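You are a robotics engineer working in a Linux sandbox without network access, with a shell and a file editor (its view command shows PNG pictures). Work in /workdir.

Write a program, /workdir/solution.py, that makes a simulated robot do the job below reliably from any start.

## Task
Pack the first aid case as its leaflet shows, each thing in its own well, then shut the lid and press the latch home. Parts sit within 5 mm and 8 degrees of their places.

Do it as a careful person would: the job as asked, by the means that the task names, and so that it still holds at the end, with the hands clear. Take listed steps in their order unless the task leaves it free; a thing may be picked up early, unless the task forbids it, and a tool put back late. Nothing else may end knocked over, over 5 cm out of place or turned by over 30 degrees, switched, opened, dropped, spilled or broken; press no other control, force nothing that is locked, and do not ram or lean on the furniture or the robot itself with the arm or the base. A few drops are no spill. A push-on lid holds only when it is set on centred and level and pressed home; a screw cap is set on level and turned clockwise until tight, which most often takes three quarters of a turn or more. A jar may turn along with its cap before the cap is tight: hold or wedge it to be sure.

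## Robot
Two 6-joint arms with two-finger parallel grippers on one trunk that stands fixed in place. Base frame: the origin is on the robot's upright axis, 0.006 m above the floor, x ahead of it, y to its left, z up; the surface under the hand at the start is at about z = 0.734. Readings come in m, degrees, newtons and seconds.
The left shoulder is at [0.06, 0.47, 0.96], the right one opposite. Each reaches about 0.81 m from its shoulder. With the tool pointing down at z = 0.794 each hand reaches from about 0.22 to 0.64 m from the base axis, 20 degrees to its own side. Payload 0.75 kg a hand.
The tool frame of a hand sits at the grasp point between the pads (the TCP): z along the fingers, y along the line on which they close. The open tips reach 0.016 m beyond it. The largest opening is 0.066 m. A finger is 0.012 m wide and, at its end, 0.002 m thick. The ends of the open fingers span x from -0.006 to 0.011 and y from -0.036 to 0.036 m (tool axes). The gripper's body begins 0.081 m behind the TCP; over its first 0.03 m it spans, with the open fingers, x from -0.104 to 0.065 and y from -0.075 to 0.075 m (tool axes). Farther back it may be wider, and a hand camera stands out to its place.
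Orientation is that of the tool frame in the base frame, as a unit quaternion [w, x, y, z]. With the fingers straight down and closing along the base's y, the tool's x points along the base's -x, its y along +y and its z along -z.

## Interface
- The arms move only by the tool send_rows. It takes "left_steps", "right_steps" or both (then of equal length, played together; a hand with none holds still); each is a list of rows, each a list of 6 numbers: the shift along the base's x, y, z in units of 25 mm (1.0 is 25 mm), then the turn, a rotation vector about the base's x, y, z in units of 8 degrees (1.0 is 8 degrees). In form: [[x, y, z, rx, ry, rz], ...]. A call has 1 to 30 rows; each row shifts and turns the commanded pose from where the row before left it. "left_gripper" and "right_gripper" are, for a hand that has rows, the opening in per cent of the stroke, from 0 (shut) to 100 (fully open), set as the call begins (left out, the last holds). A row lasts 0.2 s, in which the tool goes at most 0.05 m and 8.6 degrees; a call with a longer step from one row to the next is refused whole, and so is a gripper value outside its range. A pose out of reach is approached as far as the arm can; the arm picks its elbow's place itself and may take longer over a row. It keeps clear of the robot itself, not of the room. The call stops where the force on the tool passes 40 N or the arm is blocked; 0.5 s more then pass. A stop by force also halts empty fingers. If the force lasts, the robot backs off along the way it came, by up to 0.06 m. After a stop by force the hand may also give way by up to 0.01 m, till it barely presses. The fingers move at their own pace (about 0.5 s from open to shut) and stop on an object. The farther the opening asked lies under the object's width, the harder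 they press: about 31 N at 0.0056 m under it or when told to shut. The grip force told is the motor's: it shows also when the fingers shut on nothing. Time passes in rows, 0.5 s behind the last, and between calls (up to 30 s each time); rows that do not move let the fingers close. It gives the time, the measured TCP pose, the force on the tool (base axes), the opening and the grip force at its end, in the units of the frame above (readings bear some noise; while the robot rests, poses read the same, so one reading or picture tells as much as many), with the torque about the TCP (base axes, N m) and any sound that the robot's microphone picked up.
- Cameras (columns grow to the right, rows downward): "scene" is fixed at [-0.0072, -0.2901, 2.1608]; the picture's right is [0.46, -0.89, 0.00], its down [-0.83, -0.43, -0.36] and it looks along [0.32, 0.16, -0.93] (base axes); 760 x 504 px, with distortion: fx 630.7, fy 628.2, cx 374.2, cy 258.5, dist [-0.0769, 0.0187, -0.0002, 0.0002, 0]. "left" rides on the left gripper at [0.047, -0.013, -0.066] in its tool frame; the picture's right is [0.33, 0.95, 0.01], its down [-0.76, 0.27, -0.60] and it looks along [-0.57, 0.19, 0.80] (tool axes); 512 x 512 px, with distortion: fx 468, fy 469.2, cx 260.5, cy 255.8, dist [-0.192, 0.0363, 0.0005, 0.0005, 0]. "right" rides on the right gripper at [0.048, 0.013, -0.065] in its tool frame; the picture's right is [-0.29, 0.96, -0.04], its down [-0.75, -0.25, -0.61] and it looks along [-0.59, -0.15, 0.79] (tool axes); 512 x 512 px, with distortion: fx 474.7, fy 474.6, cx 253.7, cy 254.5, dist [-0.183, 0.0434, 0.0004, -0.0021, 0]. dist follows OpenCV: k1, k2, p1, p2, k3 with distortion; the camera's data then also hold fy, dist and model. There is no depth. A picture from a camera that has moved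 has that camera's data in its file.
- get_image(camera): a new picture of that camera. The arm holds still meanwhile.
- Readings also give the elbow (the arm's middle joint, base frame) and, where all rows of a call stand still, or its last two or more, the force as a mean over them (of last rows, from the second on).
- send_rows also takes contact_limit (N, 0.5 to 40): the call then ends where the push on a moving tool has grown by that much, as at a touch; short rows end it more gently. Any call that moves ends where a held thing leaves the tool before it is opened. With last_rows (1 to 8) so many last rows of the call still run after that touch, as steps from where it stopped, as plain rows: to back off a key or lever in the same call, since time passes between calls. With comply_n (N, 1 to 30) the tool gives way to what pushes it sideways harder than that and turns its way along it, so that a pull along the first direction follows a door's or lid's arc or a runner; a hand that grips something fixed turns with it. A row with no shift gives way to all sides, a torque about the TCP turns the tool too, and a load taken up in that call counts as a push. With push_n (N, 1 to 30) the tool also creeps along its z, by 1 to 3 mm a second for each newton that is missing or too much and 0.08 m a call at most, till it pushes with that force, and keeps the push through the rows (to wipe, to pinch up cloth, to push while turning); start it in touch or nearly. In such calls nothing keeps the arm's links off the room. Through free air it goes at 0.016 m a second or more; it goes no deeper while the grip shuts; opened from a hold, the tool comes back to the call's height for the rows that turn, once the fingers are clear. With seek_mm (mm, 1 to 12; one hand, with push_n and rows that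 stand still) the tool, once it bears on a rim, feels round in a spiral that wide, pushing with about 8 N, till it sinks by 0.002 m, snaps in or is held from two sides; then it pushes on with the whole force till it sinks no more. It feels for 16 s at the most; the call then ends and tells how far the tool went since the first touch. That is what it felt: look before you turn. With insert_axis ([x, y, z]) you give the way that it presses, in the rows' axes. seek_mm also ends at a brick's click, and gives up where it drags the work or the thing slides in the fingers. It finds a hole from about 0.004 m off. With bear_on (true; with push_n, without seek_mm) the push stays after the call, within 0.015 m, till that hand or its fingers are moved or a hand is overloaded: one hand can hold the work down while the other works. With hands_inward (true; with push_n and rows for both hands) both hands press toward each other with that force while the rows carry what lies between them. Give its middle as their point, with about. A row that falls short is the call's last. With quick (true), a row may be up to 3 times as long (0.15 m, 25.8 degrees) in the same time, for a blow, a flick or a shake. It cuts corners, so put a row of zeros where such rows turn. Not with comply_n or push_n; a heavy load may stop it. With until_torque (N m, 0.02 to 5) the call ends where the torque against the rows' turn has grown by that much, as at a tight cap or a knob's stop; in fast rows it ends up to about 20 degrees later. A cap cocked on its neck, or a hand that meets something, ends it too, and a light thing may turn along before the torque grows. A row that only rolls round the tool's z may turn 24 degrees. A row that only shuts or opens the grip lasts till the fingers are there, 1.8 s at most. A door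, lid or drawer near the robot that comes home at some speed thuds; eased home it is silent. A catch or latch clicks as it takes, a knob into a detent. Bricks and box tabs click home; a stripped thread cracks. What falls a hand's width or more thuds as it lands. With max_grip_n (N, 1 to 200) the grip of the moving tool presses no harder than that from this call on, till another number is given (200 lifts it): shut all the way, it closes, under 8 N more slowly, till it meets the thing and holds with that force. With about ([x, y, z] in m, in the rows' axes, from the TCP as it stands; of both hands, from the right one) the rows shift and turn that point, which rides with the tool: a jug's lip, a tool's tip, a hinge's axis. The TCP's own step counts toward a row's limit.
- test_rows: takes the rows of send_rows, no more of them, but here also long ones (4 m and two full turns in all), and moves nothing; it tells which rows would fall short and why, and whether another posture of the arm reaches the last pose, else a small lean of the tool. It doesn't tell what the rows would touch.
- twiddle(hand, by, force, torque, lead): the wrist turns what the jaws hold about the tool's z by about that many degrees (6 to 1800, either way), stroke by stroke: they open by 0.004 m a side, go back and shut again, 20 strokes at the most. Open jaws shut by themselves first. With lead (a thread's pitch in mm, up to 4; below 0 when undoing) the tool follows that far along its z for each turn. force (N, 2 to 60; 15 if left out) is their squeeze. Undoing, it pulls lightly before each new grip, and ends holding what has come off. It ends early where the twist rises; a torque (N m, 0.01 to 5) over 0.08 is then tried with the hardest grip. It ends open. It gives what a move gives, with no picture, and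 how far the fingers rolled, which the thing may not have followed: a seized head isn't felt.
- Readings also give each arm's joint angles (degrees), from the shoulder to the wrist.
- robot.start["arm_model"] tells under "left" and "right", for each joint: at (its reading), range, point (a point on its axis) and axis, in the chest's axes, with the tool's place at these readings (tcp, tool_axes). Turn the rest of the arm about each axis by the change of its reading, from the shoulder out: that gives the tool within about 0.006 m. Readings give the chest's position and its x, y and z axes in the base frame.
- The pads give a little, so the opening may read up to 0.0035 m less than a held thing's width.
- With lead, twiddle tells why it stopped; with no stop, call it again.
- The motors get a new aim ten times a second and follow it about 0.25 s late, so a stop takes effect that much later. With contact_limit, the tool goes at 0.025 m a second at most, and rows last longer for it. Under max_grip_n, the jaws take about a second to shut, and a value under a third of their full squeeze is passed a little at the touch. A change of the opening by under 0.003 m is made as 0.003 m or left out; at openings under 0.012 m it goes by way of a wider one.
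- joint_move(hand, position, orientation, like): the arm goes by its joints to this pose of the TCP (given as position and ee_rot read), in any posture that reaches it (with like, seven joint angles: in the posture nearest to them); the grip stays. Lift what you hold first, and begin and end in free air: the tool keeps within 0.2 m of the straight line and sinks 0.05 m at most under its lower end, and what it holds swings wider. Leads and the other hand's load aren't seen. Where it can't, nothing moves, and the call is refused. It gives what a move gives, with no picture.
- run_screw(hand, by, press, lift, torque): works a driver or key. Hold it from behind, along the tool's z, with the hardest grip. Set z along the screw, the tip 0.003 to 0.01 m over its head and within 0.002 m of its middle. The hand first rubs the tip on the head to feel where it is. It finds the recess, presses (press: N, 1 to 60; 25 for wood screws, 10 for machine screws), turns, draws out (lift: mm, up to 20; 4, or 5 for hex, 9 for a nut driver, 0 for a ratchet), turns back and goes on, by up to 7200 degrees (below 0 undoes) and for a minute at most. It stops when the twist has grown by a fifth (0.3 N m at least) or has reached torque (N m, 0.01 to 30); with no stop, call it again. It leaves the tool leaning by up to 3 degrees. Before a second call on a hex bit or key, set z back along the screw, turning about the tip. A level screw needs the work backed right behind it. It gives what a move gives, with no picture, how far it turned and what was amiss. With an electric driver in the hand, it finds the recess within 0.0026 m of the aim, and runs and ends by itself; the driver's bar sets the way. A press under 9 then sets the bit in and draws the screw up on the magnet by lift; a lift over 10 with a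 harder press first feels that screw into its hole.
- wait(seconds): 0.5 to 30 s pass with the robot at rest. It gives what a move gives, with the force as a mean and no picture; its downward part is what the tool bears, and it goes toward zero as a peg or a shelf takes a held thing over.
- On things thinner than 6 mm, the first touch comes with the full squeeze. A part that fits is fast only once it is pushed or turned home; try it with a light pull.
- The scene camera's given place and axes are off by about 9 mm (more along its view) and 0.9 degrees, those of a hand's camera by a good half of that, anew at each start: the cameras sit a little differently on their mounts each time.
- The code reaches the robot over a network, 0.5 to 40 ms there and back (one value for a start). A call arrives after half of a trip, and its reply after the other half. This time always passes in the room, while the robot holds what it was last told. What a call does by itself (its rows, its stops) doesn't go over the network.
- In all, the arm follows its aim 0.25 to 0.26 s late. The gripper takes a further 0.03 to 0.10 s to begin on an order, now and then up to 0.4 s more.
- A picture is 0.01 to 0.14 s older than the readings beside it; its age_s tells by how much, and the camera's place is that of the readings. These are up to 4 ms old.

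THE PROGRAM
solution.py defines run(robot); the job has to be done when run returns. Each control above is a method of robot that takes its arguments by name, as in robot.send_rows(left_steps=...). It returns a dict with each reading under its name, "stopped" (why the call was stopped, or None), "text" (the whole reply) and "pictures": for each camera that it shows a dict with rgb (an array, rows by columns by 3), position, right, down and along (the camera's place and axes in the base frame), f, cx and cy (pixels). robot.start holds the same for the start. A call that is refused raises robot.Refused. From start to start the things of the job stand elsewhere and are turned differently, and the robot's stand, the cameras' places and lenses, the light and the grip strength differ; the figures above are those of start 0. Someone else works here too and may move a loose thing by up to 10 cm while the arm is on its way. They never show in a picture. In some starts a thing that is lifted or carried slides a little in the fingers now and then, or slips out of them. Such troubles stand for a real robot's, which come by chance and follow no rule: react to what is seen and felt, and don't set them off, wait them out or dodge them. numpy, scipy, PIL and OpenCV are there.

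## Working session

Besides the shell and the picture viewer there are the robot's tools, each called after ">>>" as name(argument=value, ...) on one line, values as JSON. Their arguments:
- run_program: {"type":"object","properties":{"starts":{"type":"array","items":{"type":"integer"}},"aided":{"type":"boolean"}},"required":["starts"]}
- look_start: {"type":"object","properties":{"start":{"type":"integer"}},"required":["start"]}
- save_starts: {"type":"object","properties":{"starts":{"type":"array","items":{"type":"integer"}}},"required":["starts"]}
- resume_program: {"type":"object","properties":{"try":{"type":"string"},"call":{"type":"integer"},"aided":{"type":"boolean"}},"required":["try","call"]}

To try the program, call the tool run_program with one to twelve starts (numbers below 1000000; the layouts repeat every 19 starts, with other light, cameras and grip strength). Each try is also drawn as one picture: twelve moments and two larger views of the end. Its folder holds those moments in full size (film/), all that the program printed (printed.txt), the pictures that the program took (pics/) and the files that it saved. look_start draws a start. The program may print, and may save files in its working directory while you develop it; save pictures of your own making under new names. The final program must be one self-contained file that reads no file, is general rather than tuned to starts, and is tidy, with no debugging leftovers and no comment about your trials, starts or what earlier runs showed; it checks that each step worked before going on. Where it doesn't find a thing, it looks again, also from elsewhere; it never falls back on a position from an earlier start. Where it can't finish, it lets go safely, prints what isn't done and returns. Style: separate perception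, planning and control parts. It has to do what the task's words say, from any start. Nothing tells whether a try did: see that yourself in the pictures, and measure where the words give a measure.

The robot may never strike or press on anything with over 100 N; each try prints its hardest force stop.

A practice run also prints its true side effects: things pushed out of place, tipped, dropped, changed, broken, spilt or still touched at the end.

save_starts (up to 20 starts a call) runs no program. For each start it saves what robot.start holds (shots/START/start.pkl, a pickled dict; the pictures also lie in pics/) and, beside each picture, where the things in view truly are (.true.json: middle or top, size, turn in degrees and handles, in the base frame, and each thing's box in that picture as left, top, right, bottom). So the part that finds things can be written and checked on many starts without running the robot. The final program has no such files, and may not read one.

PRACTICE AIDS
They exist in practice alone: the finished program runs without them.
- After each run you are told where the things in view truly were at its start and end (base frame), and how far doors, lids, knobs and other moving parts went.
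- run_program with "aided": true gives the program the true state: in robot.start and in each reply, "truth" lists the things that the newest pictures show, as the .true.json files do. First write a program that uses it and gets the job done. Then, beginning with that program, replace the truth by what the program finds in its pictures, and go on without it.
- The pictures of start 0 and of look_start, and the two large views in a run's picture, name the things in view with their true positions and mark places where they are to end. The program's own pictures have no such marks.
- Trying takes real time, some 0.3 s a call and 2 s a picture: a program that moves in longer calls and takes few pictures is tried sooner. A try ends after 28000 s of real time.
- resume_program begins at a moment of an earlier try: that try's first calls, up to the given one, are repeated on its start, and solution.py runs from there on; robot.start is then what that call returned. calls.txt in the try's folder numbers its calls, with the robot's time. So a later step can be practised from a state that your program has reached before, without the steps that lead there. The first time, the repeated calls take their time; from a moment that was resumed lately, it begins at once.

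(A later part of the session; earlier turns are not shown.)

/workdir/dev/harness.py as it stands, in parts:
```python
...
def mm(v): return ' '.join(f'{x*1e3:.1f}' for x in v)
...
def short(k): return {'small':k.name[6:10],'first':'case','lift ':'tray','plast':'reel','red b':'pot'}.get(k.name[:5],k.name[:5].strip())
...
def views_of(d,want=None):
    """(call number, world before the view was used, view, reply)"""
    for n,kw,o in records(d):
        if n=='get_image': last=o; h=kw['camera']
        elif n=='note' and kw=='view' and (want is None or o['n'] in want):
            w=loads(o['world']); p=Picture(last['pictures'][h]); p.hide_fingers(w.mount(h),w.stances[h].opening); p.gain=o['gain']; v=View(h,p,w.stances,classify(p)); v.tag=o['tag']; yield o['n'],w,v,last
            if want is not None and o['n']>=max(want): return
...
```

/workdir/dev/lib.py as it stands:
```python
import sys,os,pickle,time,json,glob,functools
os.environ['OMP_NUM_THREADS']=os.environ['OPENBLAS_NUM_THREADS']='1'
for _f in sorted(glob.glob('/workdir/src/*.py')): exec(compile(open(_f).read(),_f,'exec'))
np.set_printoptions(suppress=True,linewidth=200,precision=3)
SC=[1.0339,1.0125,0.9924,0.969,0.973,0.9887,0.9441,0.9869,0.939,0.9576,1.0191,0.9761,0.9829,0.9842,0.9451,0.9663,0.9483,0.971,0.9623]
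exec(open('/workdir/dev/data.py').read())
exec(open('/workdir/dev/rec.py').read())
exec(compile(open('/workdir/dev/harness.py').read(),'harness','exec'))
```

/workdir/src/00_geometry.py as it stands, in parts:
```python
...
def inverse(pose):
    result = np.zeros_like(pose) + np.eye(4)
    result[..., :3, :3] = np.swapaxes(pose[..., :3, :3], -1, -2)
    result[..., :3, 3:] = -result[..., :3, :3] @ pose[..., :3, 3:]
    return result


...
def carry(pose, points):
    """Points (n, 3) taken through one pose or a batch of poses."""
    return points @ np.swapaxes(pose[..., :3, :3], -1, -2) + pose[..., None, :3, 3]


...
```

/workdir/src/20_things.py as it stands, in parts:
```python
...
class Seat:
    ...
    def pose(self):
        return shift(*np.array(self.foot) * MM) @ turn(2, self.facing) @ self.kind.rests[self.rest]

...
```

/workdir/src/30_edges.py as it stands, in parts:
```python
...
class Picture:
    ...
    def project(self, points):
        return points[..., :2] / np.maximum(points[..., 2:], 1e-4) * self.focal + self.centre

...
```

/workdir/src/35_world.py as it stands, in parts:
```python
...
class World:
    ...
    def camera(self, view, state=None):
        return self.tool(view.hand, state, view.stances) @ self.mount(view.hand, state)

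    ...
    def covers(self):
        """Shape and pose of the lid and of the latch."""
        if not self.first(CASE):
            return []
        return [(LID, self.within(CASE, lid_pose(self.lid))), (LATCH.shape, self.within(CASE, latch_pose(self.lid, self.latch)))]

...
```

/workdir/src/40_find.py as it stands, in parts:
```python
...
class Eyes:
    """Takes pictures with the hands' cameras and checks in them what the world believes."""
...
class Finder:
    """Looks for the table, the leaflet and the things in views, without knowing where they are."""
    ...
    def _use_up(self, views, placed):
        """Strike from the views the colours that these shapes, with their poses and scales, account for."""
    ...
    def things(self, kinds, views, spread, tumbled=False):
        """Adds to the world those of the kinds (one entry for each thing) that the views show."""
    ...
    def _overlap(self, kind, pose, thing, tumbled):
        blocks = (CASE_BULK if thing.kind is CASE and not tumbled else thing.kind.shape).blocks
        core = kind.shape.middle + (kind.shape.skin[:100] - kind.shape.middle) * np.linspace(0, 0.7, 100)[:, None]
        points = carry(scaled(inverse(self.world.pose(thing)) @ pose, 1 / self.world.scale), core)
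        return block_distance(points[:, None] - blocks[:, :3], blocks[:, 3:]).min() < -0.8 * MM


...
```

```bash
cd /workdir && cat > dev/t_tumble.py <<'E'
exec(open('/workdir/dev/lib.py').read())
cases=[('034_start194',[362,365],LONG_BANDAGE,(0.397,0.029,0.822)),('034_start195',[557,559],SHORT_BANDAGE,(0.456,-0.029,0.833)),('034_start198',[504,507],SHORT_BANDAGE,(0.407,-0.033,0.834))]
for d,calls,kind,tr in cases:
    L=list(views_of(d,calls)); w=L[-1][1]; V=[v for n,_,v,_ in L]
    eyes=Eyes(None,w); F=Finder(w,eyes)
    old=F._try
    def tr_(k,p,vs,sp):
        r=old(k,p,vs,sp)
        ov=[short(t.kind) for t in w.things if F._overlap(k,r[1],t,True)]
        print('  cand',mm(p[:3,3]-tr),'axis',p[:3,2],'->',f'{r[0]:.2f}',mm(r[1][:3,3]-tr),r[1][:3,2],ov); return r
    F._try=tr_
    t0=time.time(); f=F.things([kind],V,TUMBLED,True); print(d,len(f),round(time.time()-t0,1))
E
python3 dev/t_tumble.py 2>&1 | head -50
```

```text
  cand -0.1 2.5 -15.5 axis [-0.17  -0.414  0.895] -> 0.09 -1.6 -10.5 6.2 [-0.155 -0.447  0.881] []
  cand 69.7 -80.3 -19.9 axis [-0.389 -0.14   0.911] -> 0.03 59.9 -80.3 -22.9 [-0.196  0.091  0.976] []
  cand 45.5 -5.4 -4.2 axis [-0.114 -0.037  0.993] -> 0.00 45.5 -5.4 -4.2 [-0.114 -0.037  0.993] ['yello']
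  cand -4.9 6.6 30.4 axis [0.011 0.334 0.942] -> 0.03 -9.4 13.1 38.2 [-0.198  0.483  0.853] []
  cand -5.9 1.5 -20.2 axis [ 0.032 -0.064  0.997] -> 0.06 0.1 -0.8 -7.1 [-0.055 -0.27   0.961] []
  cand 0.1 19.3 -1.9 axis [-0.043  0.209  0.977] -> 0.01 4.3 19.2 1.5 [-0.06   0.044  0.997] []
  cand -20.5 -44.7 -1.7 axis [-0.336 -0.937 -0.09 ] -> 0.05 -14.4 -43.4 -1.7 [-0.298 -0.788 -0.538] ['case']
034_start194 0 1.5
  cand 16.3 21.0 -20.6 axis [-0.187 -0.406  0.895] -> 0.18 16.7 18.4 -23.9 [-0.34  -0.159  0.927] ['tray', 'purpl']
  cand 20.9 31.4 -46.5 axis [-0.154 -0.416  0.896] -> 0.21 16.7 30.3 -44.6 [-0.067 -0.283  0.957] ['purpl']
  cand 10.5 10.6 -0.5 axis [-0.185 -0.416  0.89 ] -> 0.11 11.8 10.7 -5.3 [-0.274 -0.258  0.927] ['tray']
  cand 9.6 2.8 27.8 axis [-0.141 -0.441  0.887] -> 0.04 10.9 -1.6 31.9 [-0.093 -0.519  0.85 ] []
  cand -27.2 3.4 -39.8 axis [-0.017 -0.322  0.947] -> 0.10 -20.4 1.8 -31.9 [ 0.029 -0.309  0.951] ['tray', 'purpl']
  cand -30.1 -12.5 0.7 axis [ 0.008 -0.356  0.934] -> 0.00 -30.1 -12.5 0.7 [ 0.008 -0.356  0.934] []
  cand 7.0 -11.5 41.7 axis [-0.192 -0.416  0.889] -> 0.04 1.1 -10.0 42.0 [-0.07  -0.494  0.867] []
034_start195 0 1.5
  cand 2.9 3.6 -25.9 axis [0.041 0.267 0.963] -> 0.00 2.9 3.6 -25.9 [0.041 0.267 0.963] ['tray']
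  cand -0.0 22.6 -20.2 axis [ 0.24  -0.495  0.835] -> 0.10 5.5 16.0 -4.0 [ 0.079 -0.448  0.89 ] ['tray']
  cand 20.1 7.9 -26.3 axis [-0.4   -0.08   0.913] -> 0.04 22.2 9.9 -27.1 [-0.438  0.012  0.899] ['case']
  cand 7.9 -0.9 -46.0 axis [0.082 0.163 0.983] -> 0.12 1.5 1.2 -37.8 [0.106 0.193 0.975] ['tray', 'pot']
  cand 20.9 -5.3 23.1 axis [ 0.243 -0.542  0.804] -> 0.00 20.9 -5.3 23.1 [ 0.243 -0.542  0.804] []
  cand -5.0 -6.1 -15.8 axis [-0.628 -0.677 -0.382] -> 0.27 -4.1 0.1 -2.6 [-0.595 -0.602 -0.532] []
  cand 143.7 46.3 -52.8 axis [0.807 0.501 0.313] -> 0.00 143.7 46.3 -52.8 [0.807 0.501 0.313] ['case', 'sali']
034_start198 1 1.3
```

```bash
cd /workdir && cat src/35_world.py
```

```text
@dataclass(eq=False)
class Thing:
    kind: Kind
    slot: slice  # its six numbers in the world's state
    holder: object = None  # None on the table, else a hand or another thing
    anchor: np.ndarray = None  # pose in the holder, before the state's correction
    seat: Seat = None  # set once it is packed
    astray: bool = False  # it has to be looked for


@dataclass
class Stance:
    """What an arm reads: joint angles, the way each joint last moved, the gripper's opening."""
    q: np.ndarray
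    sense: np.ndarray
    opening: float


@dataclass
class View:
    hand: str
    picture: Picture
    stances: dict
    classes: np.ndarray = None

    def cells(self, points):
        """Column and row in `classes` of points in the camera's frame."""
        cells = np.clip(self.picture.project(points) / 2 + 0.5, 0, self.picture.size // 2 - 1).astype(int)
        return cells[..., 0], cells[..., 1]


ARM_DOUBT = np.r_[np.array([1.5, 0.8, 0.8, 3.2, 1.5, 3.2]) * DEG,  # zero error of each joint
                  np.array([0.05, 0.05, 0.07, 0.15, 0.08, 0.15]) * DEG,  # its play
                  np.array([0.05, 0.05, 0.07, 0.12, 0.12, 0.15]) * DEG,  # its error of the moment
                  [4 * MM] * 3, [0.4 * DEG] * 3]  # the camera on its mount
ZERO, PLAY, DRIFT, MOUNT = ({hand: slice(24 * h + 6 * k, 24 * h + 6 * k + 6) for h, hand in enumerate(HANDS)}
                            for k in range(4))
HEIGHT, SCALE = 48, 49


def doubt(x, y, z, about_x, about_y, about_z):
    return np.array([x * MM, y * MM, z * MM, about_x * DEG, about_y * DEG, about_z * DEG])


def read_tool(reply, hand):
    pose = shift(*reply[f"{hand}_position"])
    pose[:3, :3] = Rotation.from_quat(np.roll(reply[f"{hand}_ee_rot"], -1)).as_matrix()
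    return pose


def read_camera(picture):
    pose = shift(*picture["position"])
    pose[:3, :3] = Rotation.from_matrix(np.array([picture[k] for k in ("right", "down", "along")]).T).as_matrix()
    return pose


def read_joints(reply, hand):
    """From the tool's pose, which is read more finely than the angles are."""
    return solve_joints(hand, read_tool(reply, hand))


class World:
    """A Kalman filter over the errors of arms and cameras, the table and the poses of all things."""

    def __init__(self, start):
        self.mounts = {hand: inverse(read_tool(start, hand)) @ read_camera(start["pictures"][hand]) for hand in HANDS}
        self.stances = {hand: Stance(read_joints(start, hand), np.zeros(6), start[f"{hand}_width"]) for hand in HANDS}
        self.lenses = {hand: Picture(start["pictures"][hand]) for hand in HANDS}
        for hand, lens in self.lenses.items():
            border = cv2.erode(lens.valid.astype(np.uint8), np.ones((41, 41)), borderValue=0)
            lens.valid = (border > 0) & ~lens.fingers(self.mounts[hand], STROKE, 20)
        self.state = np.r_[np.zeros(48), 0.738, 0.98]
        self.covariance = np.diag(np.r_[ARM_DOUBT, ARM_DOUBT, 0.012, 0.04] ** 2)
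        self.things = []
        self.lid, self.latch = 110 * DEG, 70 * DEG
        self.desk = shift(0.57, 0.02) @ turn(2, 4 * DEG)  # the middle of the table, at first with its walls as near as may be
        self.leaflet = None  # shape and pose
        self.ghosts = []  # shapes and poses of what may still be where it was
        self.unknown = 0.3  # how tall the things on the table may be that are not found yet

    @property
    def table(self):
        return self.state[HEIGHT]

    @property
    def scale(self):
        return self.state[SCALE]

    def all(self, kind):
        return [thing for thing in self.things if thing.kind is kind]

    def first(self, kind):
        return next(iter(self.all(kind)), None)

    def zero(self, hand):
        return self.state[ZERO[hand]]

    def joints(self, hand, state=None, stances=None):
        state, stance = self.state if state is None else state, (stances or self.stances)[hand]
        return stance.q + state[..., ZERO[hand]] - stance.sense * state[..., PLAY[hand]] + state[..., DRIFT[hand]]

    def tool(self, hand, state=None, stances=None):
        return tool_pose(hand, self.joints(hand, state, stances))

    def mount(self, hand, state=None):
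        return self.mounts[hand] @ to_pose((self.state if state is None else state)[..., MOUNT[hand]])

    def camera(self, view, state=None):
        return self.tool(view.hand, state, view.stances) @ self.mount(view.hand, state)

    def pose(self, thing, state=None, stances=None):
        state = self.state if state is None else state
        frame, stretch = self._holder_frame(thing.holder, state, stances)
        place = shift(*np.moveaxis(thing.anchor[:3, 3] * stretch, -1, 0))
        return frame @ place @ to_pose(state[..., thing.slot]) @ scaled(thing.anchor, 0)

    def _holder_frame(self, holder, state, stances):
        """The holder's pose, and how an offset from it grows with the size of the things."""
        growth = state[..., SCALE, None] - 1
        if holder is None:
            return shift(z=state[..., HEIGHT]), 1 + growth * Z
        if holder in HANDS:
            return self.tool(holder, state, stances), 1 + 0 * growth
        return self.pose(holder, state, stances), 1 + growth

    def within(self, kind, pose):
        """A pose in the model of the case or the tray, taken to the base frame."""
        return self.pose(self.first(kind)) @ scaled(pose, self.scale)

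    def holder_pose(self, seat):
        """The pose of the seat's holder, once that is packed itself."""
        if seat.holder is TRAY and not self.filled(TRAY_SEAT):
            return self.within(CASE, TRAY_SEAT.pose)
        return self.pose(self.first(seat.holder))

    def seat_pose(self, seat):
        return self.holder_pose(seat) @ scaled(seat.pose, self.scale)

    def filled(self, seat):
        return any(thing.seat is seat for thing in self.things)

    def contents(self, holder):
        direct = [thing for thing in self.things if thing.holder is holder]
        return direct + [inner for thing in direct for inner in self.contents(thing)]

    def load(self, hand):
        return next((thing for thing in self.things if thing.holder == hand), None)

    def in_hand(self, thing):
        return inverse(self.tool(thing.holder)) @ self.pose(thing)

    def points(self, thing, pose=None, most=150):
        return carry(self.pose(thing) if pose is None else pose, thin_out(thing.kind.shape.skin, most) * self.scale)

    def covers(self):
        """Shape and pose of the lid and of the latch."""
        if not self.first(CASE):
            return []
        return [(LID, self.within(CASE, lid_pose(self.lid))), (LATCH.shape, self.within(CASE, latch_pose(self.lid, self.latch)))]

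    def solids(self, camera, without=(), stances=None):
        """All that can hide a thing from a camera, as shapes with poses in it, in model units."""
        stances = stances or self.stances
        placed = [(thing.kind.shape, self.pose(thing, None, stances)) for thing in self.things if thing not in without]
        placed += [(hand_shape(stances[hand].opening, self.scale), self.tool(hand, None, stances)) for hand in HANDS]
        placed += [] if self.first(LATCH) else self.covers()[1:]
        return [(shape, scaled(inverse(camera) @ pose, 1 / self.scale)) for shape, pose in placed]

    def add(self, kind, pose, spread, holder=None):
        count = len(self.state)
        thing = Thing(kind, slice(count, count + 6))
        self.state, self.covariance = np.pad(self.state, (0, 6)), np.pad(self.covariance, (0, 6))
        self.things.append(thing)
        self.put(thing, pose, spread, holder)
        return thing

    @contextmanager
    def supposing(self):
        """Whatever is added, moved or learnt inside this block is forgotten after it."""
        before = self.state.copy(), self.covariance.copy(), list(self.things), self.lid, self.latch
        fields = [dict(vars(thing)) for thing in self.things]
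        try:
            yield
        finally:
            self.state, self.covariance, self.things, self.lid, self.latch = before
            for thing, values in zip(self.things, fields):
                vars(thing).update(values)

    def uncertainty(self, quantity):
        """The covariance of something that depends on the state."""
        values = quantity(self.state + 1e-5 * np.eye(len(self.state) + 1)[:, 1:])
        slope = (values[1:] - values[0]) / 1e-5
        return slope.T @ self.covariance @ slope

    def missing(self):
        kinds = [CASE] + [seat.kind for seat in SEATS]
        for thing in self.things:
            kinds.remove(thing.kind)
        return kinds

    def put(self, thing, pose, spread, holder=None):
        """Believe afresh that the thing is at this pose; `spread` is along the holder's axes."""
        frame, stretch = self._holder_frame(holder, self.state, None)
        thing.holder, thing.anchor = holder, inverse(frame) @ pose
        thing.anchor[:3, 3] /= stretch
        self._fade(thing.slot, 0.0, np.zeros(6))
        self.loosen(thing, spread)

    def loosen(self, thing, spread):
        """Allow that the thing has moved; one that is held turns about the pads."""
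        root = np.diag(spread)
        if thing.holder in HANDS:
            root[:3, 3:] = np.cross(root[3:, 3:], thing.anchor[:3, 3] - PAD).T
        self.covariance[thing.slot, thing.slot] += root @ root.T

    def _fade(self, slot, kept, spread):
        self.state[slot] *= kept
        self.covariance[slot] *= kept
        self.covariance[:, slot] *= kept
        self.covariance[slot, slot] += np.diag((1 - kept ** 2) * spread ** 2)

    def move(self, hand, q, opening):
        """Take in new readings of an arm."""
        before = self.stances[hand]
        change = q - before.q
        self.stances = {**self.stances, hand: Stance(q, np.clip(before.sense + change / (0.2 * DEG), -1, 1), opening)}
        self.forget_drift(hand, np.exp(-np.linalg.norm(change) / (25 * DEG)))

    def forget_drift(self, hand, kept=0.0):
        self._fade(DRIFT[hand], kept, ARM_DOUBT[12:18])

    def seen_from(self, view, thing, state=None):
        """The thing's pose in the camera, in the units of its model."""
        state = self.state if state is None else state
        return scaled(inverse(self.camera(view, state)) @ self.pose(thing, state, view.stances), 1 / state[..., SCALE])

    def _linearise(self, view, thing, about, state):
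        nudged = state + 1e-5 * np.eye(len(state) + 1)[:, 1:]
        steps = to_step(inverse(about) @ self.seen_from(view, thing, nudged))
        return steps[0], (steps[1:] - steps[0]).T / 1e-5

    def match(self, view, thing):
        """Fit the thing's model to the picture, within what is believed of its pose."""
        believed = self.seen_from(view, thing)
        slope = self._linearise(view, thing, believed, self.state)[1]
        spread = np.linalg.cholesky(slope @ self.covariance @ slope.T + model_doubt(thing, believed))
        camera = self.camera(view)
        return fit_pose(view.picture, thing.kind.shape, believed, spread, self.solids(camera, [thing], view.stances), camera[2, :3])

    def absorb(self, view, thing, match):
        """Correct the state by a match."""
        damping = np.linalg.inv(np.eye(6) + match.normal @ model_doubt(thing, match.about))
        normal, pull, state = damping @ match.normal, damping @ match.pull, self.state
        for _ in range(3):
            step, slope = self._linearise(view, thing, match.about, state)
            lever = self.covariance @ slope.T
            gain = lever @ np.linalg.inv(np.eye(6) + normal @ slope @ lever)
            state = self.state + gain @ (pull - normal @ (step + slope @ (self.state - state)))
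        shrink = gain @ normal @ lever.T
        self.state, self.covariance = state, self.covariance - (shrink + shrink.T) / 2


def model_doubt(thing, pose):
    """How far a fit at this pose in a camera may err.

    A squeezed roll seems nearer or farther than it is, and seen end on it hardly tells how it leans.
    """
    covariance = np.diag(doubt(0.25, 0.25, 0.25, 0.08, 0.08, 0.08) ** 2)
    if thing.kind.soft and thing.holder in HANDS:
        eye = inverse(pose)[:3, 3]
        for error in (np.r_[0.05 * eye, 0, 0, 0], np.r_[0, 0, 0, 8 * DEG * np.cross(Z, unit(eye))]):
            covariance += np.outer(error, error)
        covariance += np.diag(doubt(6, 6, 0, 8, 8, 0) ** 2) * np.exp(-(np.hypot(*eye[:2]) / 0.024) ** 2)
    return covariance
```

```bash
cd /workdir && cat > /tmp/a.py <<'E'
exec(open('/workdir/dev/lib.py').read())
cases=[('034_start194',[362,365],LONG_BANDAGE,(0.397,0.029,0.822)),('034_start195',[557,559],SHORT_BANDAGE,(0.456,-0.029,0.833)),('034_start198',[504,507],SHORT_BANDAGE,(0.407,-0.033,0.834))]
rows=[]
for d,calls,kind,tr in cases:
    L=list(views_of(d,calls)); w=L[-1][1]; V=[v for n,_,v,_ in L]
    eyes=Eyes(None,w); F=Finder(w,eyes)
    known = [(t.kind.shape, w.pose(t)) for t in w.things] + w.covers()
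    F._use_up(V, [(*p, w.scale) for p in known])
    row=[]
    for v in V:
        C=w.camera(v); u=v.picture.project(carry(inverse(C),np.array([tr])))[0].astype(int); print(d,mm(C[:3,3]-tr))
        im=(v.picture.raw*v.picture.gain).clip(0,255).astype(np.uint8)
        cl=cv2.resize(np.dstack([v.classes[...,IS_BEIGE],v.classes[...,IS_WHITE],v.classes[...,IN_VIEW]//2]),(512,512),interpolation=0)
        for a in (im,cl):
            a=np.pad(a,((150,150),(150,150),(0,0)))[u[1]:u[1]+300,u[0]:u[0]+300]; row.append(a)
    rows.append(np.hstack(row))
cv2.imwrite('/workdir/tmp/show.png',np.vstack(rows)[...,::-1])
E
python3 /tmp/a.py | head
```

```text
034_start194 2.9 -19.3 267.2
034_start194 -56.0 -127.8 270.8
034_start195 -27.1 -110.1 260.8
034_start195 -39.9 -104.7 245.1
034_start198 12.6 88.4 275.0
034_start198 86.7 -128.3 213.1
```

View /workdir/tmp/show.png

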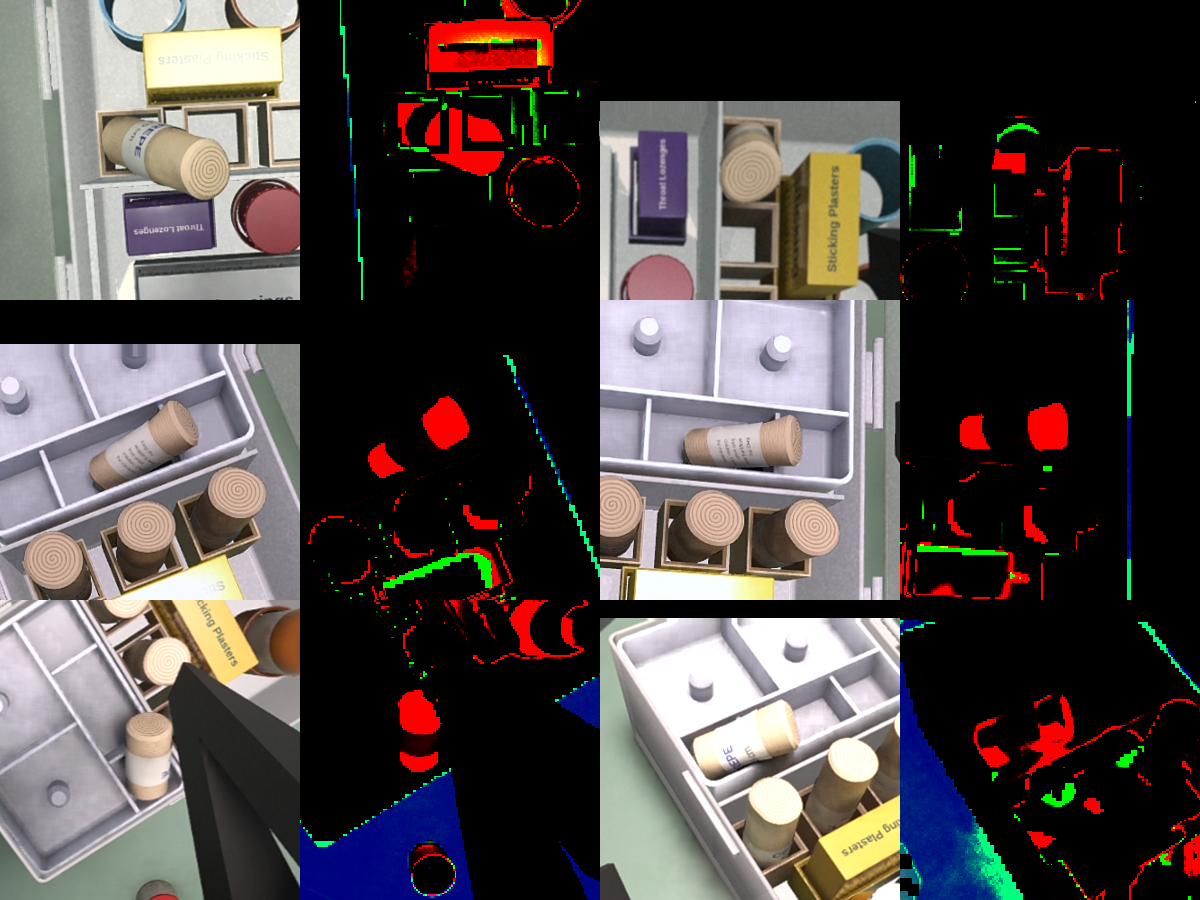

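```bash
cd /workdir && cat src/50_plan.py src/60_control.py
```

```text
# ==================================================================================================
# Planning
# ==================================================================================================

FAR = 0.022  # clearances beyond this count as all the same
BIG = 3000
ROOM = (Shape().block((-BIG, BIG), (-BIG, BIG), (-BIG, 0)).block((345, BIG), (-BIG, BIG), (-BIG, BIG))
        .block((-BIG, BIG), (-BIG, -595), (-BIG, BIG)).block((-120, 350), (610, BIG), (0, 25))
        .block((130, 350), (610, BIG), (0, 220)))  # the table, its two walls, the next bench with its gear
STAND = Shape().block((-400, 185), (-600, 600), (0, 835)).block((-60, 60), (-60, 60), (0, 2200))
HAND = Shape().block((-106, 75), (-76, 76), (-215, -60)).block((-30, 33), (-62, 62), (-60, 16))
PALM_SPHERES = spheres_in(PALM, 11 * MM) + [0, 0, 0, 2 * MM]
LIMB_SPHERES = {link: spheres_in(shape, 40 * MM) for link, shape in LIMBS.items()}


def other_hand(hand):
    return HANDS[hand == "left"]


def travel(a, b):
    """Roughly how far the farthest-moving part of an arm goes between two postures."""
    return np.linalg.norm((a - b) * [0.6, 0.6, 0.42, 0.2, 0.22, 0.11], axis=-1)


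def tightness(gap):
    return np.where(gap > 0, 8 * np.exp(-np.abs(gap) / 0.003), np.inf)


class Body:
    """An arm, with what it holds, as small clusters of spheres on its links."""

    SIZE = 24

    def __init__(self, world, hand, opening, load=None, limbs=True):
        fingers = [finger_points(side, opening, np.arange(16, -73, -4.4)) for side in (-1, 1)]
        lens = np.r_[world.mount(hand)[:3, 3] + [3 * MM, 0, -13 * MM], 21 * MM]
        groups = [(5, np.pad(np.reshape(fingers, (-1, 3)), ((0, 0), (0, 1)))), (5, np.vstack([PALM_SPHERES, lens]))]
        if limbs:
            groups += LIMB_SPHERES.items()
        if load is not None:
            groups.append((5, np.pad(load, ((0, 0), (0, 1)))))
        clusters = [(link, cluster) for link, spheres in groups for cluster in self._split(spheres)]
        self.hand, self.links = hand, np.array([link for link, _ in clusters])
        self.spheres = np.array([cluster for _, cluster in clusters], np.float32)
        centres = self.spheres[..., :3]
        self.middles = (centres.max(1) + centres.min(1)) / 2
        self.reaches = (np.linalg.norm(centres - self.middles[:, None], axis=-1) + self.spheres[..., 3]).max(1)

    @classmethod
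    def now(cls, world, hand):
        thing = world.load(hand)
        return cls(world, hand, world.stances[hand].opening, thing and world.points(thing, world.in_hand(thing)))

    def _split(self, spheres):
        if len(spheres) <= self.SIZE:
            return [np.resize(spheres, (self.SIZE, 4))]
        order = np.argsort(spheres[:, np.ptp(spheres[:, :3], axis=0).argmax()])
        return [cluster for half in np.array_split(spheres[order], 2) for cluster in self._split(half)]


class Obstacles:
    """The blocks of shapes, each given with its pose and scale."""

    def __init__(self, placed):
        self.to_local = np.concatenate([inverse(pose @ shift(*shape.blocks[:, :3].T * scale))
                                        for shape, pose, scale in placed]).astype(np.float32)
        self.sizes = np.vstack([shape.blocks[:, 3:] * scale for shape, _, scale in placed]).astype(np.float32)

    @classmethod
    def around(cls, world, without=(), arm=None, rises=(0.0,), extra=()):
        """The room and the things in it; also an arm, as it stands and as it may rise or sink."""
        placed = [(thing.kind.shape, world.pose(thing)) for thing in world.things
                  if thing not in without and (thing.holder not in HANDS or thing.holder == arm)]
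        if world.first(CASE) not in without:
            placed += [cover for cover in world.covers() + world.ghosts if cover[0] not in without]
        placed = [(ROOM, shift(z=world.table) @ world.desk, 1), (STAND, np.eye(4), 1), *extra,
                  *((shape, pose, world.scale) for shape, pose in placed)]
        if world.leaflet:
            placed.append((*world.leaflet, 1))
        if world.unknown:
            placed.append((Shape().block((230, 950), (-900, 650), (0, world.unknown / MM)), shift(z=world.table), 1))
        if arm:
            frames = link_frames(arm, world.joints(arm))
            placed += [(shape, shift(z=rise) @ frames[link], 1) for link, shape in {**LIMBS, 5: HAND}.items() for rise in rises]
        return cls(placed)

    def distances(self, points):
        """From each point to each block."""
        local = points.astype(np.float32) @ self.to_local[:, :3, :3].reshape(-1, 3).T
        return block_distance(local.reshape(points.shape[:-1] + (-1, 3)) + self.to_local[:, :3, 3], self.sizes)

    def room(self, points):
        """From each point to the nearest obstacle other than the table, which comes first."""
        return self.distances(points)[..., 1:].min(-1)

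    def clearance(self, body, postures):
        """The body's least distance from the obstacles, for rows of joint angles or of link frames."""
        result = np.full(len(postures), FAR)
        for first in range(0, len(postures), 100):
            part = postures[first:first + 100]
            frames = link_frames(body.hand, part) if part.ndim == 2 else np.broadcast_to(part, (len(part), 6, 4, 4))
            frames = frames.astype(np.float32)[:, body.links]
            rough = self.distances(carry(frames, body.middles[:, None])[:, :, 0]) - body.reaches[:, None]
            row, cluster, block = np.nonzero(rough < FAR)
            spheres = body.spheres[cluster]
            local = carry(self.to_local[block] @ frames[row, cluster], spheres[..., :3])
            gaps = block_distance(local, self.sizes[block, None]) - spheres[..., 3]
            np.minimum.at(result, first + row, gaps.min(1, initial=FAR))
        return result


class MotionPlanner:
    """Postures and ways for one arm at a time."""

    def __init__(self, world):
        self.world = world
        self.random = np.random.default_rng(0)

    def strain(self, hand, q):
        """How close joint angles come to the ends of their ranges; infinite if the arm can't take them."""
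        read = q - self.world.zero(hand)
        slack = np.minimum(read - LOWEST, HIGHEST - read) / (np.array([3, 3, 9, 3, 6, 3]) * DEG)
        return np.where((slack.min(-1) > 0) & (shoulder_gap(q) > 0.2), 2 * np.exp(-np.maximum(slack, 0)).sum(-1), np.inf)

    def line(self, hand, start, end):
        """Joint angles along a straight way of the tool."""
        step = to_step(inverse(start) @ end)
        count = 2 + int(max(np.linalg.norm(step[:3]) / 0.012, np.linalg.norm(step[3:]) / (5 * DEG)))
        return solve_joints(hand, start @ to_pose(np.linspace(0, 1, count)[1:, None] * step))

    def _probe(self, body, obstacles, tool, ways, lengths):
        """Poses, joint angles, clearances and summed-up costs along straight ways from a tool pose."""
        poses = shift(*np.moveaxis(ways[:, None] * lengths[:, None], -1, 0)) @ tool
        q = solve_joints(body.hand, poses)
        gap = obstacles.clearance(body, q.reshape(-1, 6)).reshape(q.shape[:2])
        strain = np.minimum(self.strain(body.hand, q), np.where(lengths < 0.015, 3, np.inf))
        cost = np.cumsum(np.exp(-np.maximum(gap, -6 * MM) / 0.003), 1) + 0.1 * np.maximum.accumulate(strain, 1)
        return poses, q, gap, cost + 0.3 * (1 - ways[:, 2:])

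    def back_off(self, body, obstacles, tool):
        """The best short shift out of a grip; if it can, it keeps the thing midway between the jaws."""
        pitch, sideways = np.mgrid[-75:76:15, -24:25:12].reshape(2, -1) * DEG
        ways = -(tool @ turn(1, pitch) @ turn(0, sideways))[:, :3, 2]
        cost = self._probe(body, obstacles, tool, ways, np.arange(5, 26, 5) * MM)[3][:, -1]
        return 25 * MM * ways[np.argmin(cost + 20 * np.abs(sideways) + 20 * np.maximum(0.4 - ways[:, 2], 0))]

    def way_out(self, body, obstacles, tool, least=0.03, graze=MM):
        """A tool pose in open space with a clear straight way to this one, or None."""
        ways = [carry(turn(2, a * DEG) @ turn(1, b * DEG), Z[None])[0] for b in (12, 30, 55) for a in range(0, 360, 45)]
        ways = np.array([Z, -tool[:3, 2], unit(Z - tool[:3, 2]), unit(Z - tool[2, 1] * tool[:3, 1])] + ways)
        lengths = np.r_[0:20:4, 20:151:10] * MM
        poses, q, gap, cost = self._probe(body, obstacles, tool, ways, lengths)
        barred = (np.abs(q - q[0, 0]).max(-1) > 70 * DEG) | (gap < min(gap[0, 0], 0) - graze)
        cost += lengths + 100 * np.maximum(0.019 - gap, 0)
        cost[np.logical_or.accumulate(barred, 1) | (lengths < least) | (gap < 0.007)] = np.inf
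        return poses[np.unravel_index(cost.argmin(), cost.shape)] if np.isfinite(cost.min()) else None

    def opening(self, hand, obstacles, tool, openings):
        """The first of the openings that leaves the fingers room, or else the last one."""
        q, openings = solve_joints(hand, tool)[None], np.minimum(openings, STROKE)
        gaps = [obstacles.clearance(Body(self.world, hand, opening), q)[0] for opening in openings]
        return next(opening for opening, gap in zip(openings, gaps) if gap >= min(gaps[-1], 1.5 * MM + (opening - openings[-1]) / 3))

    def route(self, hand, end):
        """Postures to go through to another one, straight in joint space; None if there is no way."""
        return next(filter(None, (self._route(hand, end, margin * MM) for margin in (21, 15, 10, 7))), None)

    def _route(self, hand, end, margin):
        body, start = Body.now(self.world, hand), self.world.joints(hand)
        obstacles = Obstacles.around(self.world, arm=other_hand(hand))
        at_ends = obstacles.clearance(body, np.array([start, end]))

        def clear(a, b):
            way = np.linspace(a, b, 3 + int(travel(a, b) / 0.015))
            needed = [gap - 2 * MM + 0.1 * travel(way, q) for gap, q in zip(at_ends, (start, end))]
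            return (shoulder_gap(way).min() > min(0.17, shoulder_gap(start) - 0.01)
                    and np.all(obstacles.clearance(body, way) >= np.minimum(np.minimum(*needed), margin)))

        if clear(start, end):
            return [end]
        part = self.random.choice([0, 0, 0.25, 0.5, 0.75, 1, 1], (400, 1))
        lift, fold = self.random.uniform(0, 1, (2, 400, 1)) ** 1.5
        change = lift * [0, -55, 0, 0, 35, 0] + fold * [0, -35, 55, 0, -15, 0]
        vias = start + part * (end - start) + (change + (lift + fold) * self.random.normal(0, 10, (400, 6))) * DEG
        nearby = shift(*self.random.normal(0.05 * Z, 0.07, (100, 3)).T)[:, None] @ tool_pose(hand, np.array([start, end]))
        vias = self.random.permutation(np.vstack([vias, *solve_joints(hand, nearby)]))
        vias = vias[np.isfinite(self.strain(hand, vias))]
        nodes = np.vstack([start, end, vias[obstacles.clearance(body, vias) > margin][:180]])
        lengths, passed = travel(nodes[:, None], nodes) + 0.12, set()
        for _ in range(500):
            after = dijkstra(lengths, indices=1, return_predecessors=True)[1]
            if after[0] < 0:
                break
            path = [0]
            while path[-1] != 1:
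                path.append(after[path[-1]])
            for a, b in zip(path, path[1:]):
                if (a, b) not in passed and not clear(nodes[a], nodes[b]):
                    lengths[a, b] = lengths[b, a] = np.inf
                    lengths[[k for k in (a, b) if k > 1]] += 0.03
                    break
                passed.add((a, b))
            else:
                return list(nodes[path[1:]])
        return None

    def viewpoints(self, hand, points, distance, near=None, effort=0.25, slant=(0, 50), rises=(0.0,), unlike=()):
        """Postures from which the hand's camera sees much of the points, with that share, best first."""
        world, count = self.world, 4000
        lens, points = world.lenses[hand], thin_out(points, 80)
        aims = points[self.random.choice(len(points), (count, 3))].mean(1)
        angles = self.random.uniform([-180, slant[0], -180], [180, slant[1], 180], (count, 3)).T * DEG
        cameras = (shift(*aims.T) @ turn(2, angles[0]) @ turn(1, angles[1]) @ turn(2, angles[2])
                   @ shift(z=distance * self.random.uniform(0.85, 1.6, count)) @ DOWN @ turn(0, -7 * DEG))
        q = solve_joints(hand, cameras @ inverse(world.mount(hand)))
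        keep = self.strain(hand, q) < 1.5
        q, cameras = q[keep], cameras[keep]
        local = carry(inverse(cameras), points)
        sharpness = np.minimum(distance / np.linalg.norm(local, axis=-1), 1)
        seen = sharpness * lens.shows(lens.project(local)) * (local[..., 2] > 0.08) / len(points)
        loss = effort * travel(q, world.joints(hand) if near is None else near) + 0.3 * (1 + cameras[:, 2, 2])
        for place in unlike:
            parallax = np.linalg.norm(unit(cameras[:, :3, 3] - points.mean(0)) - unit(place - points.mean(0)), axis=1)
            loss += np.exp(-(parallax / 0.45) ** 2)
        order = np.argsort(loss - seen.sum(1))[:500]
        obstacles = Obstacles.around(world, arm=other_hand(hand), rises=rises)
        order = order[obstacles.clearance(Body.now(world, hand), q[order]) >= FAR][:60]
        solids = world.solids(np.eye(4))
        del solids[len(world.things) + HANDS.index(hand)]
        veils = [(shape, scaled(pose, 1 / world.scale)) for shape, pose in world.covers()]
        for k in order:
            to_camera = scaled(inverse(cameras[k]), 1 / world.scale)
            for group, through in ((solids, 0.0), (veils, 0.4)):
                depth = trace([(shape, to_camera @ pose) for shape, pose in group], local[k] / local[k, :, 2:], Z)[0]
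                seen[k] *= np.where(depth * world.scale > local[k, :, 2] - 3 * MM, 1, through)
        order = order[np.argsort(loss[order] - seen[order].sum(1) / seen[order].sum(1).max(initial=0.2))]
        return [(q[k], seen[k].sum()) for k in order]


# ==================================================================================================
# Control
# ==================================================================================================

FRICTION = np.array([0.15, 0.48, 0.3, 0.14, 0.17, 0.18]) * DEG  # how far an unloaded joint trails
DRAG = np.array([0, 0.066, 0.015, 0.03, 0.06, 0]) * DEG  # how much farther for each N m of weight
SAG = np.array([0, 0.145, 0.08, 0.56, 0.27, 0]) * DEG  # how far it sinks for each N m of weight


class Setback(Exception):
    """A step did not go as planned; the job takes stock and tries again."""

    def __init__(self, reason, gravity=1):
        super().__init__(reason)
        self.gravity = gravity


def lost(thing):
    thing.astray = True
    return Setback(f"the {thing.kind.name} is not where it should be")


class Arm:
    """Moves one arm along joint paths, leading it by what its weight and friction will take."""

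    def __init__(self, robot, world, hand):
        self.robot, self.world, self.hand = robot, world, hand
        self.reply = robot.start
        self.lead = np.zeros(6)
        self.command = self._command(world.stances[hand].q, self.lead)
        self.learning = 1.0
        self.gripped = None  # the width at which the jaws shut

    def _command(self, q, lead):
        weight = weight_torques(self.hand, q)
        return tool_pose(self.hand, q - SAG * weight + (FRICTION + DRAG * np.abs(weight)) * lead)

    def _send(self, poses, **options):
        poses = np.concatenate([[self.command], poses])
        moves = np.diff(poses[:, :3, 3], axis=0) / 0.025
        turns = to_step(poses[1:] @ inverse(poses[:-1]))[:, 3:] / (8 * DEG)
        rows = np.c_[moves, turns].tolist()
        for first in range(0, len(rows), 30):
            self.reply = self.robot.send_rows(**{f"{self.hand}_steps": rows[first:first + 30]}, **options)
            for hand in HANDS:
                self.world.move(hand, read_joints(self.reply, hand), self.reply[f"{hand}_width"])
            if self.reply["stopped"] or "out of reach" in self.reply["text"]:
                raise self._halt(self.reply["stopped"] or "a pose is out of reach")
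        self.command = poses[-1]

    def _halt(self, reason):
        self.command, self.learning = read_tool(self.reply, self.hand), 1.0
        return Setback(reason)

    def follow(self, legs, pace=0.04, learning=0.2, **options):
        """Go along legs (arrays of true joint angles), easing in and out of each.

        With `learning`, that share of the miss at the end is made up for in all later moves.
        """
        rows, here = [], self.world.stances[self.hand].q
        state = self.world.state
        for leg in legs:
            way = np.vstack([here, leg - self.world.zero(self.hand) - state[DRIFT[self.hand]]])
            way[1:] += np.clip((way[1:] - here) / (0.2 * DEG) + self.world.stances[self.hand].sense, -1, 1) * state[PLAY[self.hand]]
            rows += self._rows(way, pace)
            here = way[-1]
        self._send(self._limit([self.command] + rows), **options)
        miss = read_tool(self.reply, self.hand)[:3, 3] - tool_pose(self.hand, here)[:3, 3]
        if not learning:
            return
        if np.linalg.norm(miss) > 0.04:
            raise self._halt("the arm has not followed")
        if np.linalg.norm(miss) > 0.008 and self.learning < 0.4:
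            self.learning = 0.6
        else:
            error = to_step(inverse(tool_pose(self.hand, here)) @ read_tool(self.reply, self.hand)) * [0, 0, 0, 1, 1, 1]
            gain, self.learning = max(learning, self.learning), self.learning / (1 + self.learning)
            self.command = shift(*gain * miss) @ self.command @ to_pose(gain * error)

    def _rows(self, way, pace):
        tools = tool_pose(self.hand, way)
        turning = np.linalg.norm(to_step(inverse(tools[:-1]) @ tools[1:])[:, 3:], axis=1)
        marks = np.r_[0, np.cumsum(np.maximum(travel(way[1:], way[:-1]) / pace, turning / (7 * DEG)) + 1e-6)]
        count = int(marks[-1]) + 3
        speed = np.minimum(np.minimum(np.arange(1, count + 1) / 2, np.arange(count, 0, -1) / 3), 1)
        at = np.r_[0, np.cumsum(speed)] / speed.sum() * marks[-1]
        q = np.stack([np.interp(at, marks, column) for column in way.T], 1)
        leads = []
        for change in np.diff(q, axis=0):
            self.lead = np.clip(0.5 * self.lead + change * count / (0.08 * DEG), -1, 1)
            leads.append(self.lead)
        return list(self._command(q, np.array(leads[:1] + leads)))

    @staticmethod
    def _limit(poses):
        """The poses after the first, with more put in wherever a row would be too long."""
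        result = []
        for a, b in zip(poses, poses[1:]):
            step = to_step(inverse(a) @ b)
            count = 1 + int(max(np.linalg.norm(step[:3]) / 0.049, np.linalg.norm(step[3:]) / (8.4 * DEG)))
            result += list(a @ to_pose(np.arange(1, count + 1)[:, None] / count * step))
        return result

    def bear(self, way, force, give):
        """Press ever harder one way: up to that force, till something clicks or till it gives too far."""
        start, felt = self.world.tool(self.hand), np.array(self.reply[f"{self.hand}_force"])
        for _ in np.arange(0, DEEPEST, 4 * MM):
            gone = (self.world.tool(self.hand) - start)[:3, 3] @ way
            if self.heard("click") or gone > give or (felt - self.reply[f"{self.hand}_force"]) @ way > force:
                break
            self._send([shift(*4 * MM * way) @ self.command])

    def heard(self, sound):
        return sound in self.reply["text"]

    def grip(self, opening, squeeze=None):
        options = {f"{self.hand}_gripper": float(np.clip(100 * opening / STROKE, 0, 100))}
        if squeeze:
            options["max_grip_n"] = squeeze
        self.gripped = STROKE if squeeze else None
        self._send([self.command], **options)
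        self.gripped = self.world.stances[self.hand].opening if squeeze else None
        return self.world.stances[self.hand].opening

    def holds(self):
        return self.gripped is not None and self.world.stances[self.hand].opening > max(self.gripped - 10 * MM, MM)

    def presses(self, force):
        return self.reply[f"{self.hand}_gripper_force"] > force
```

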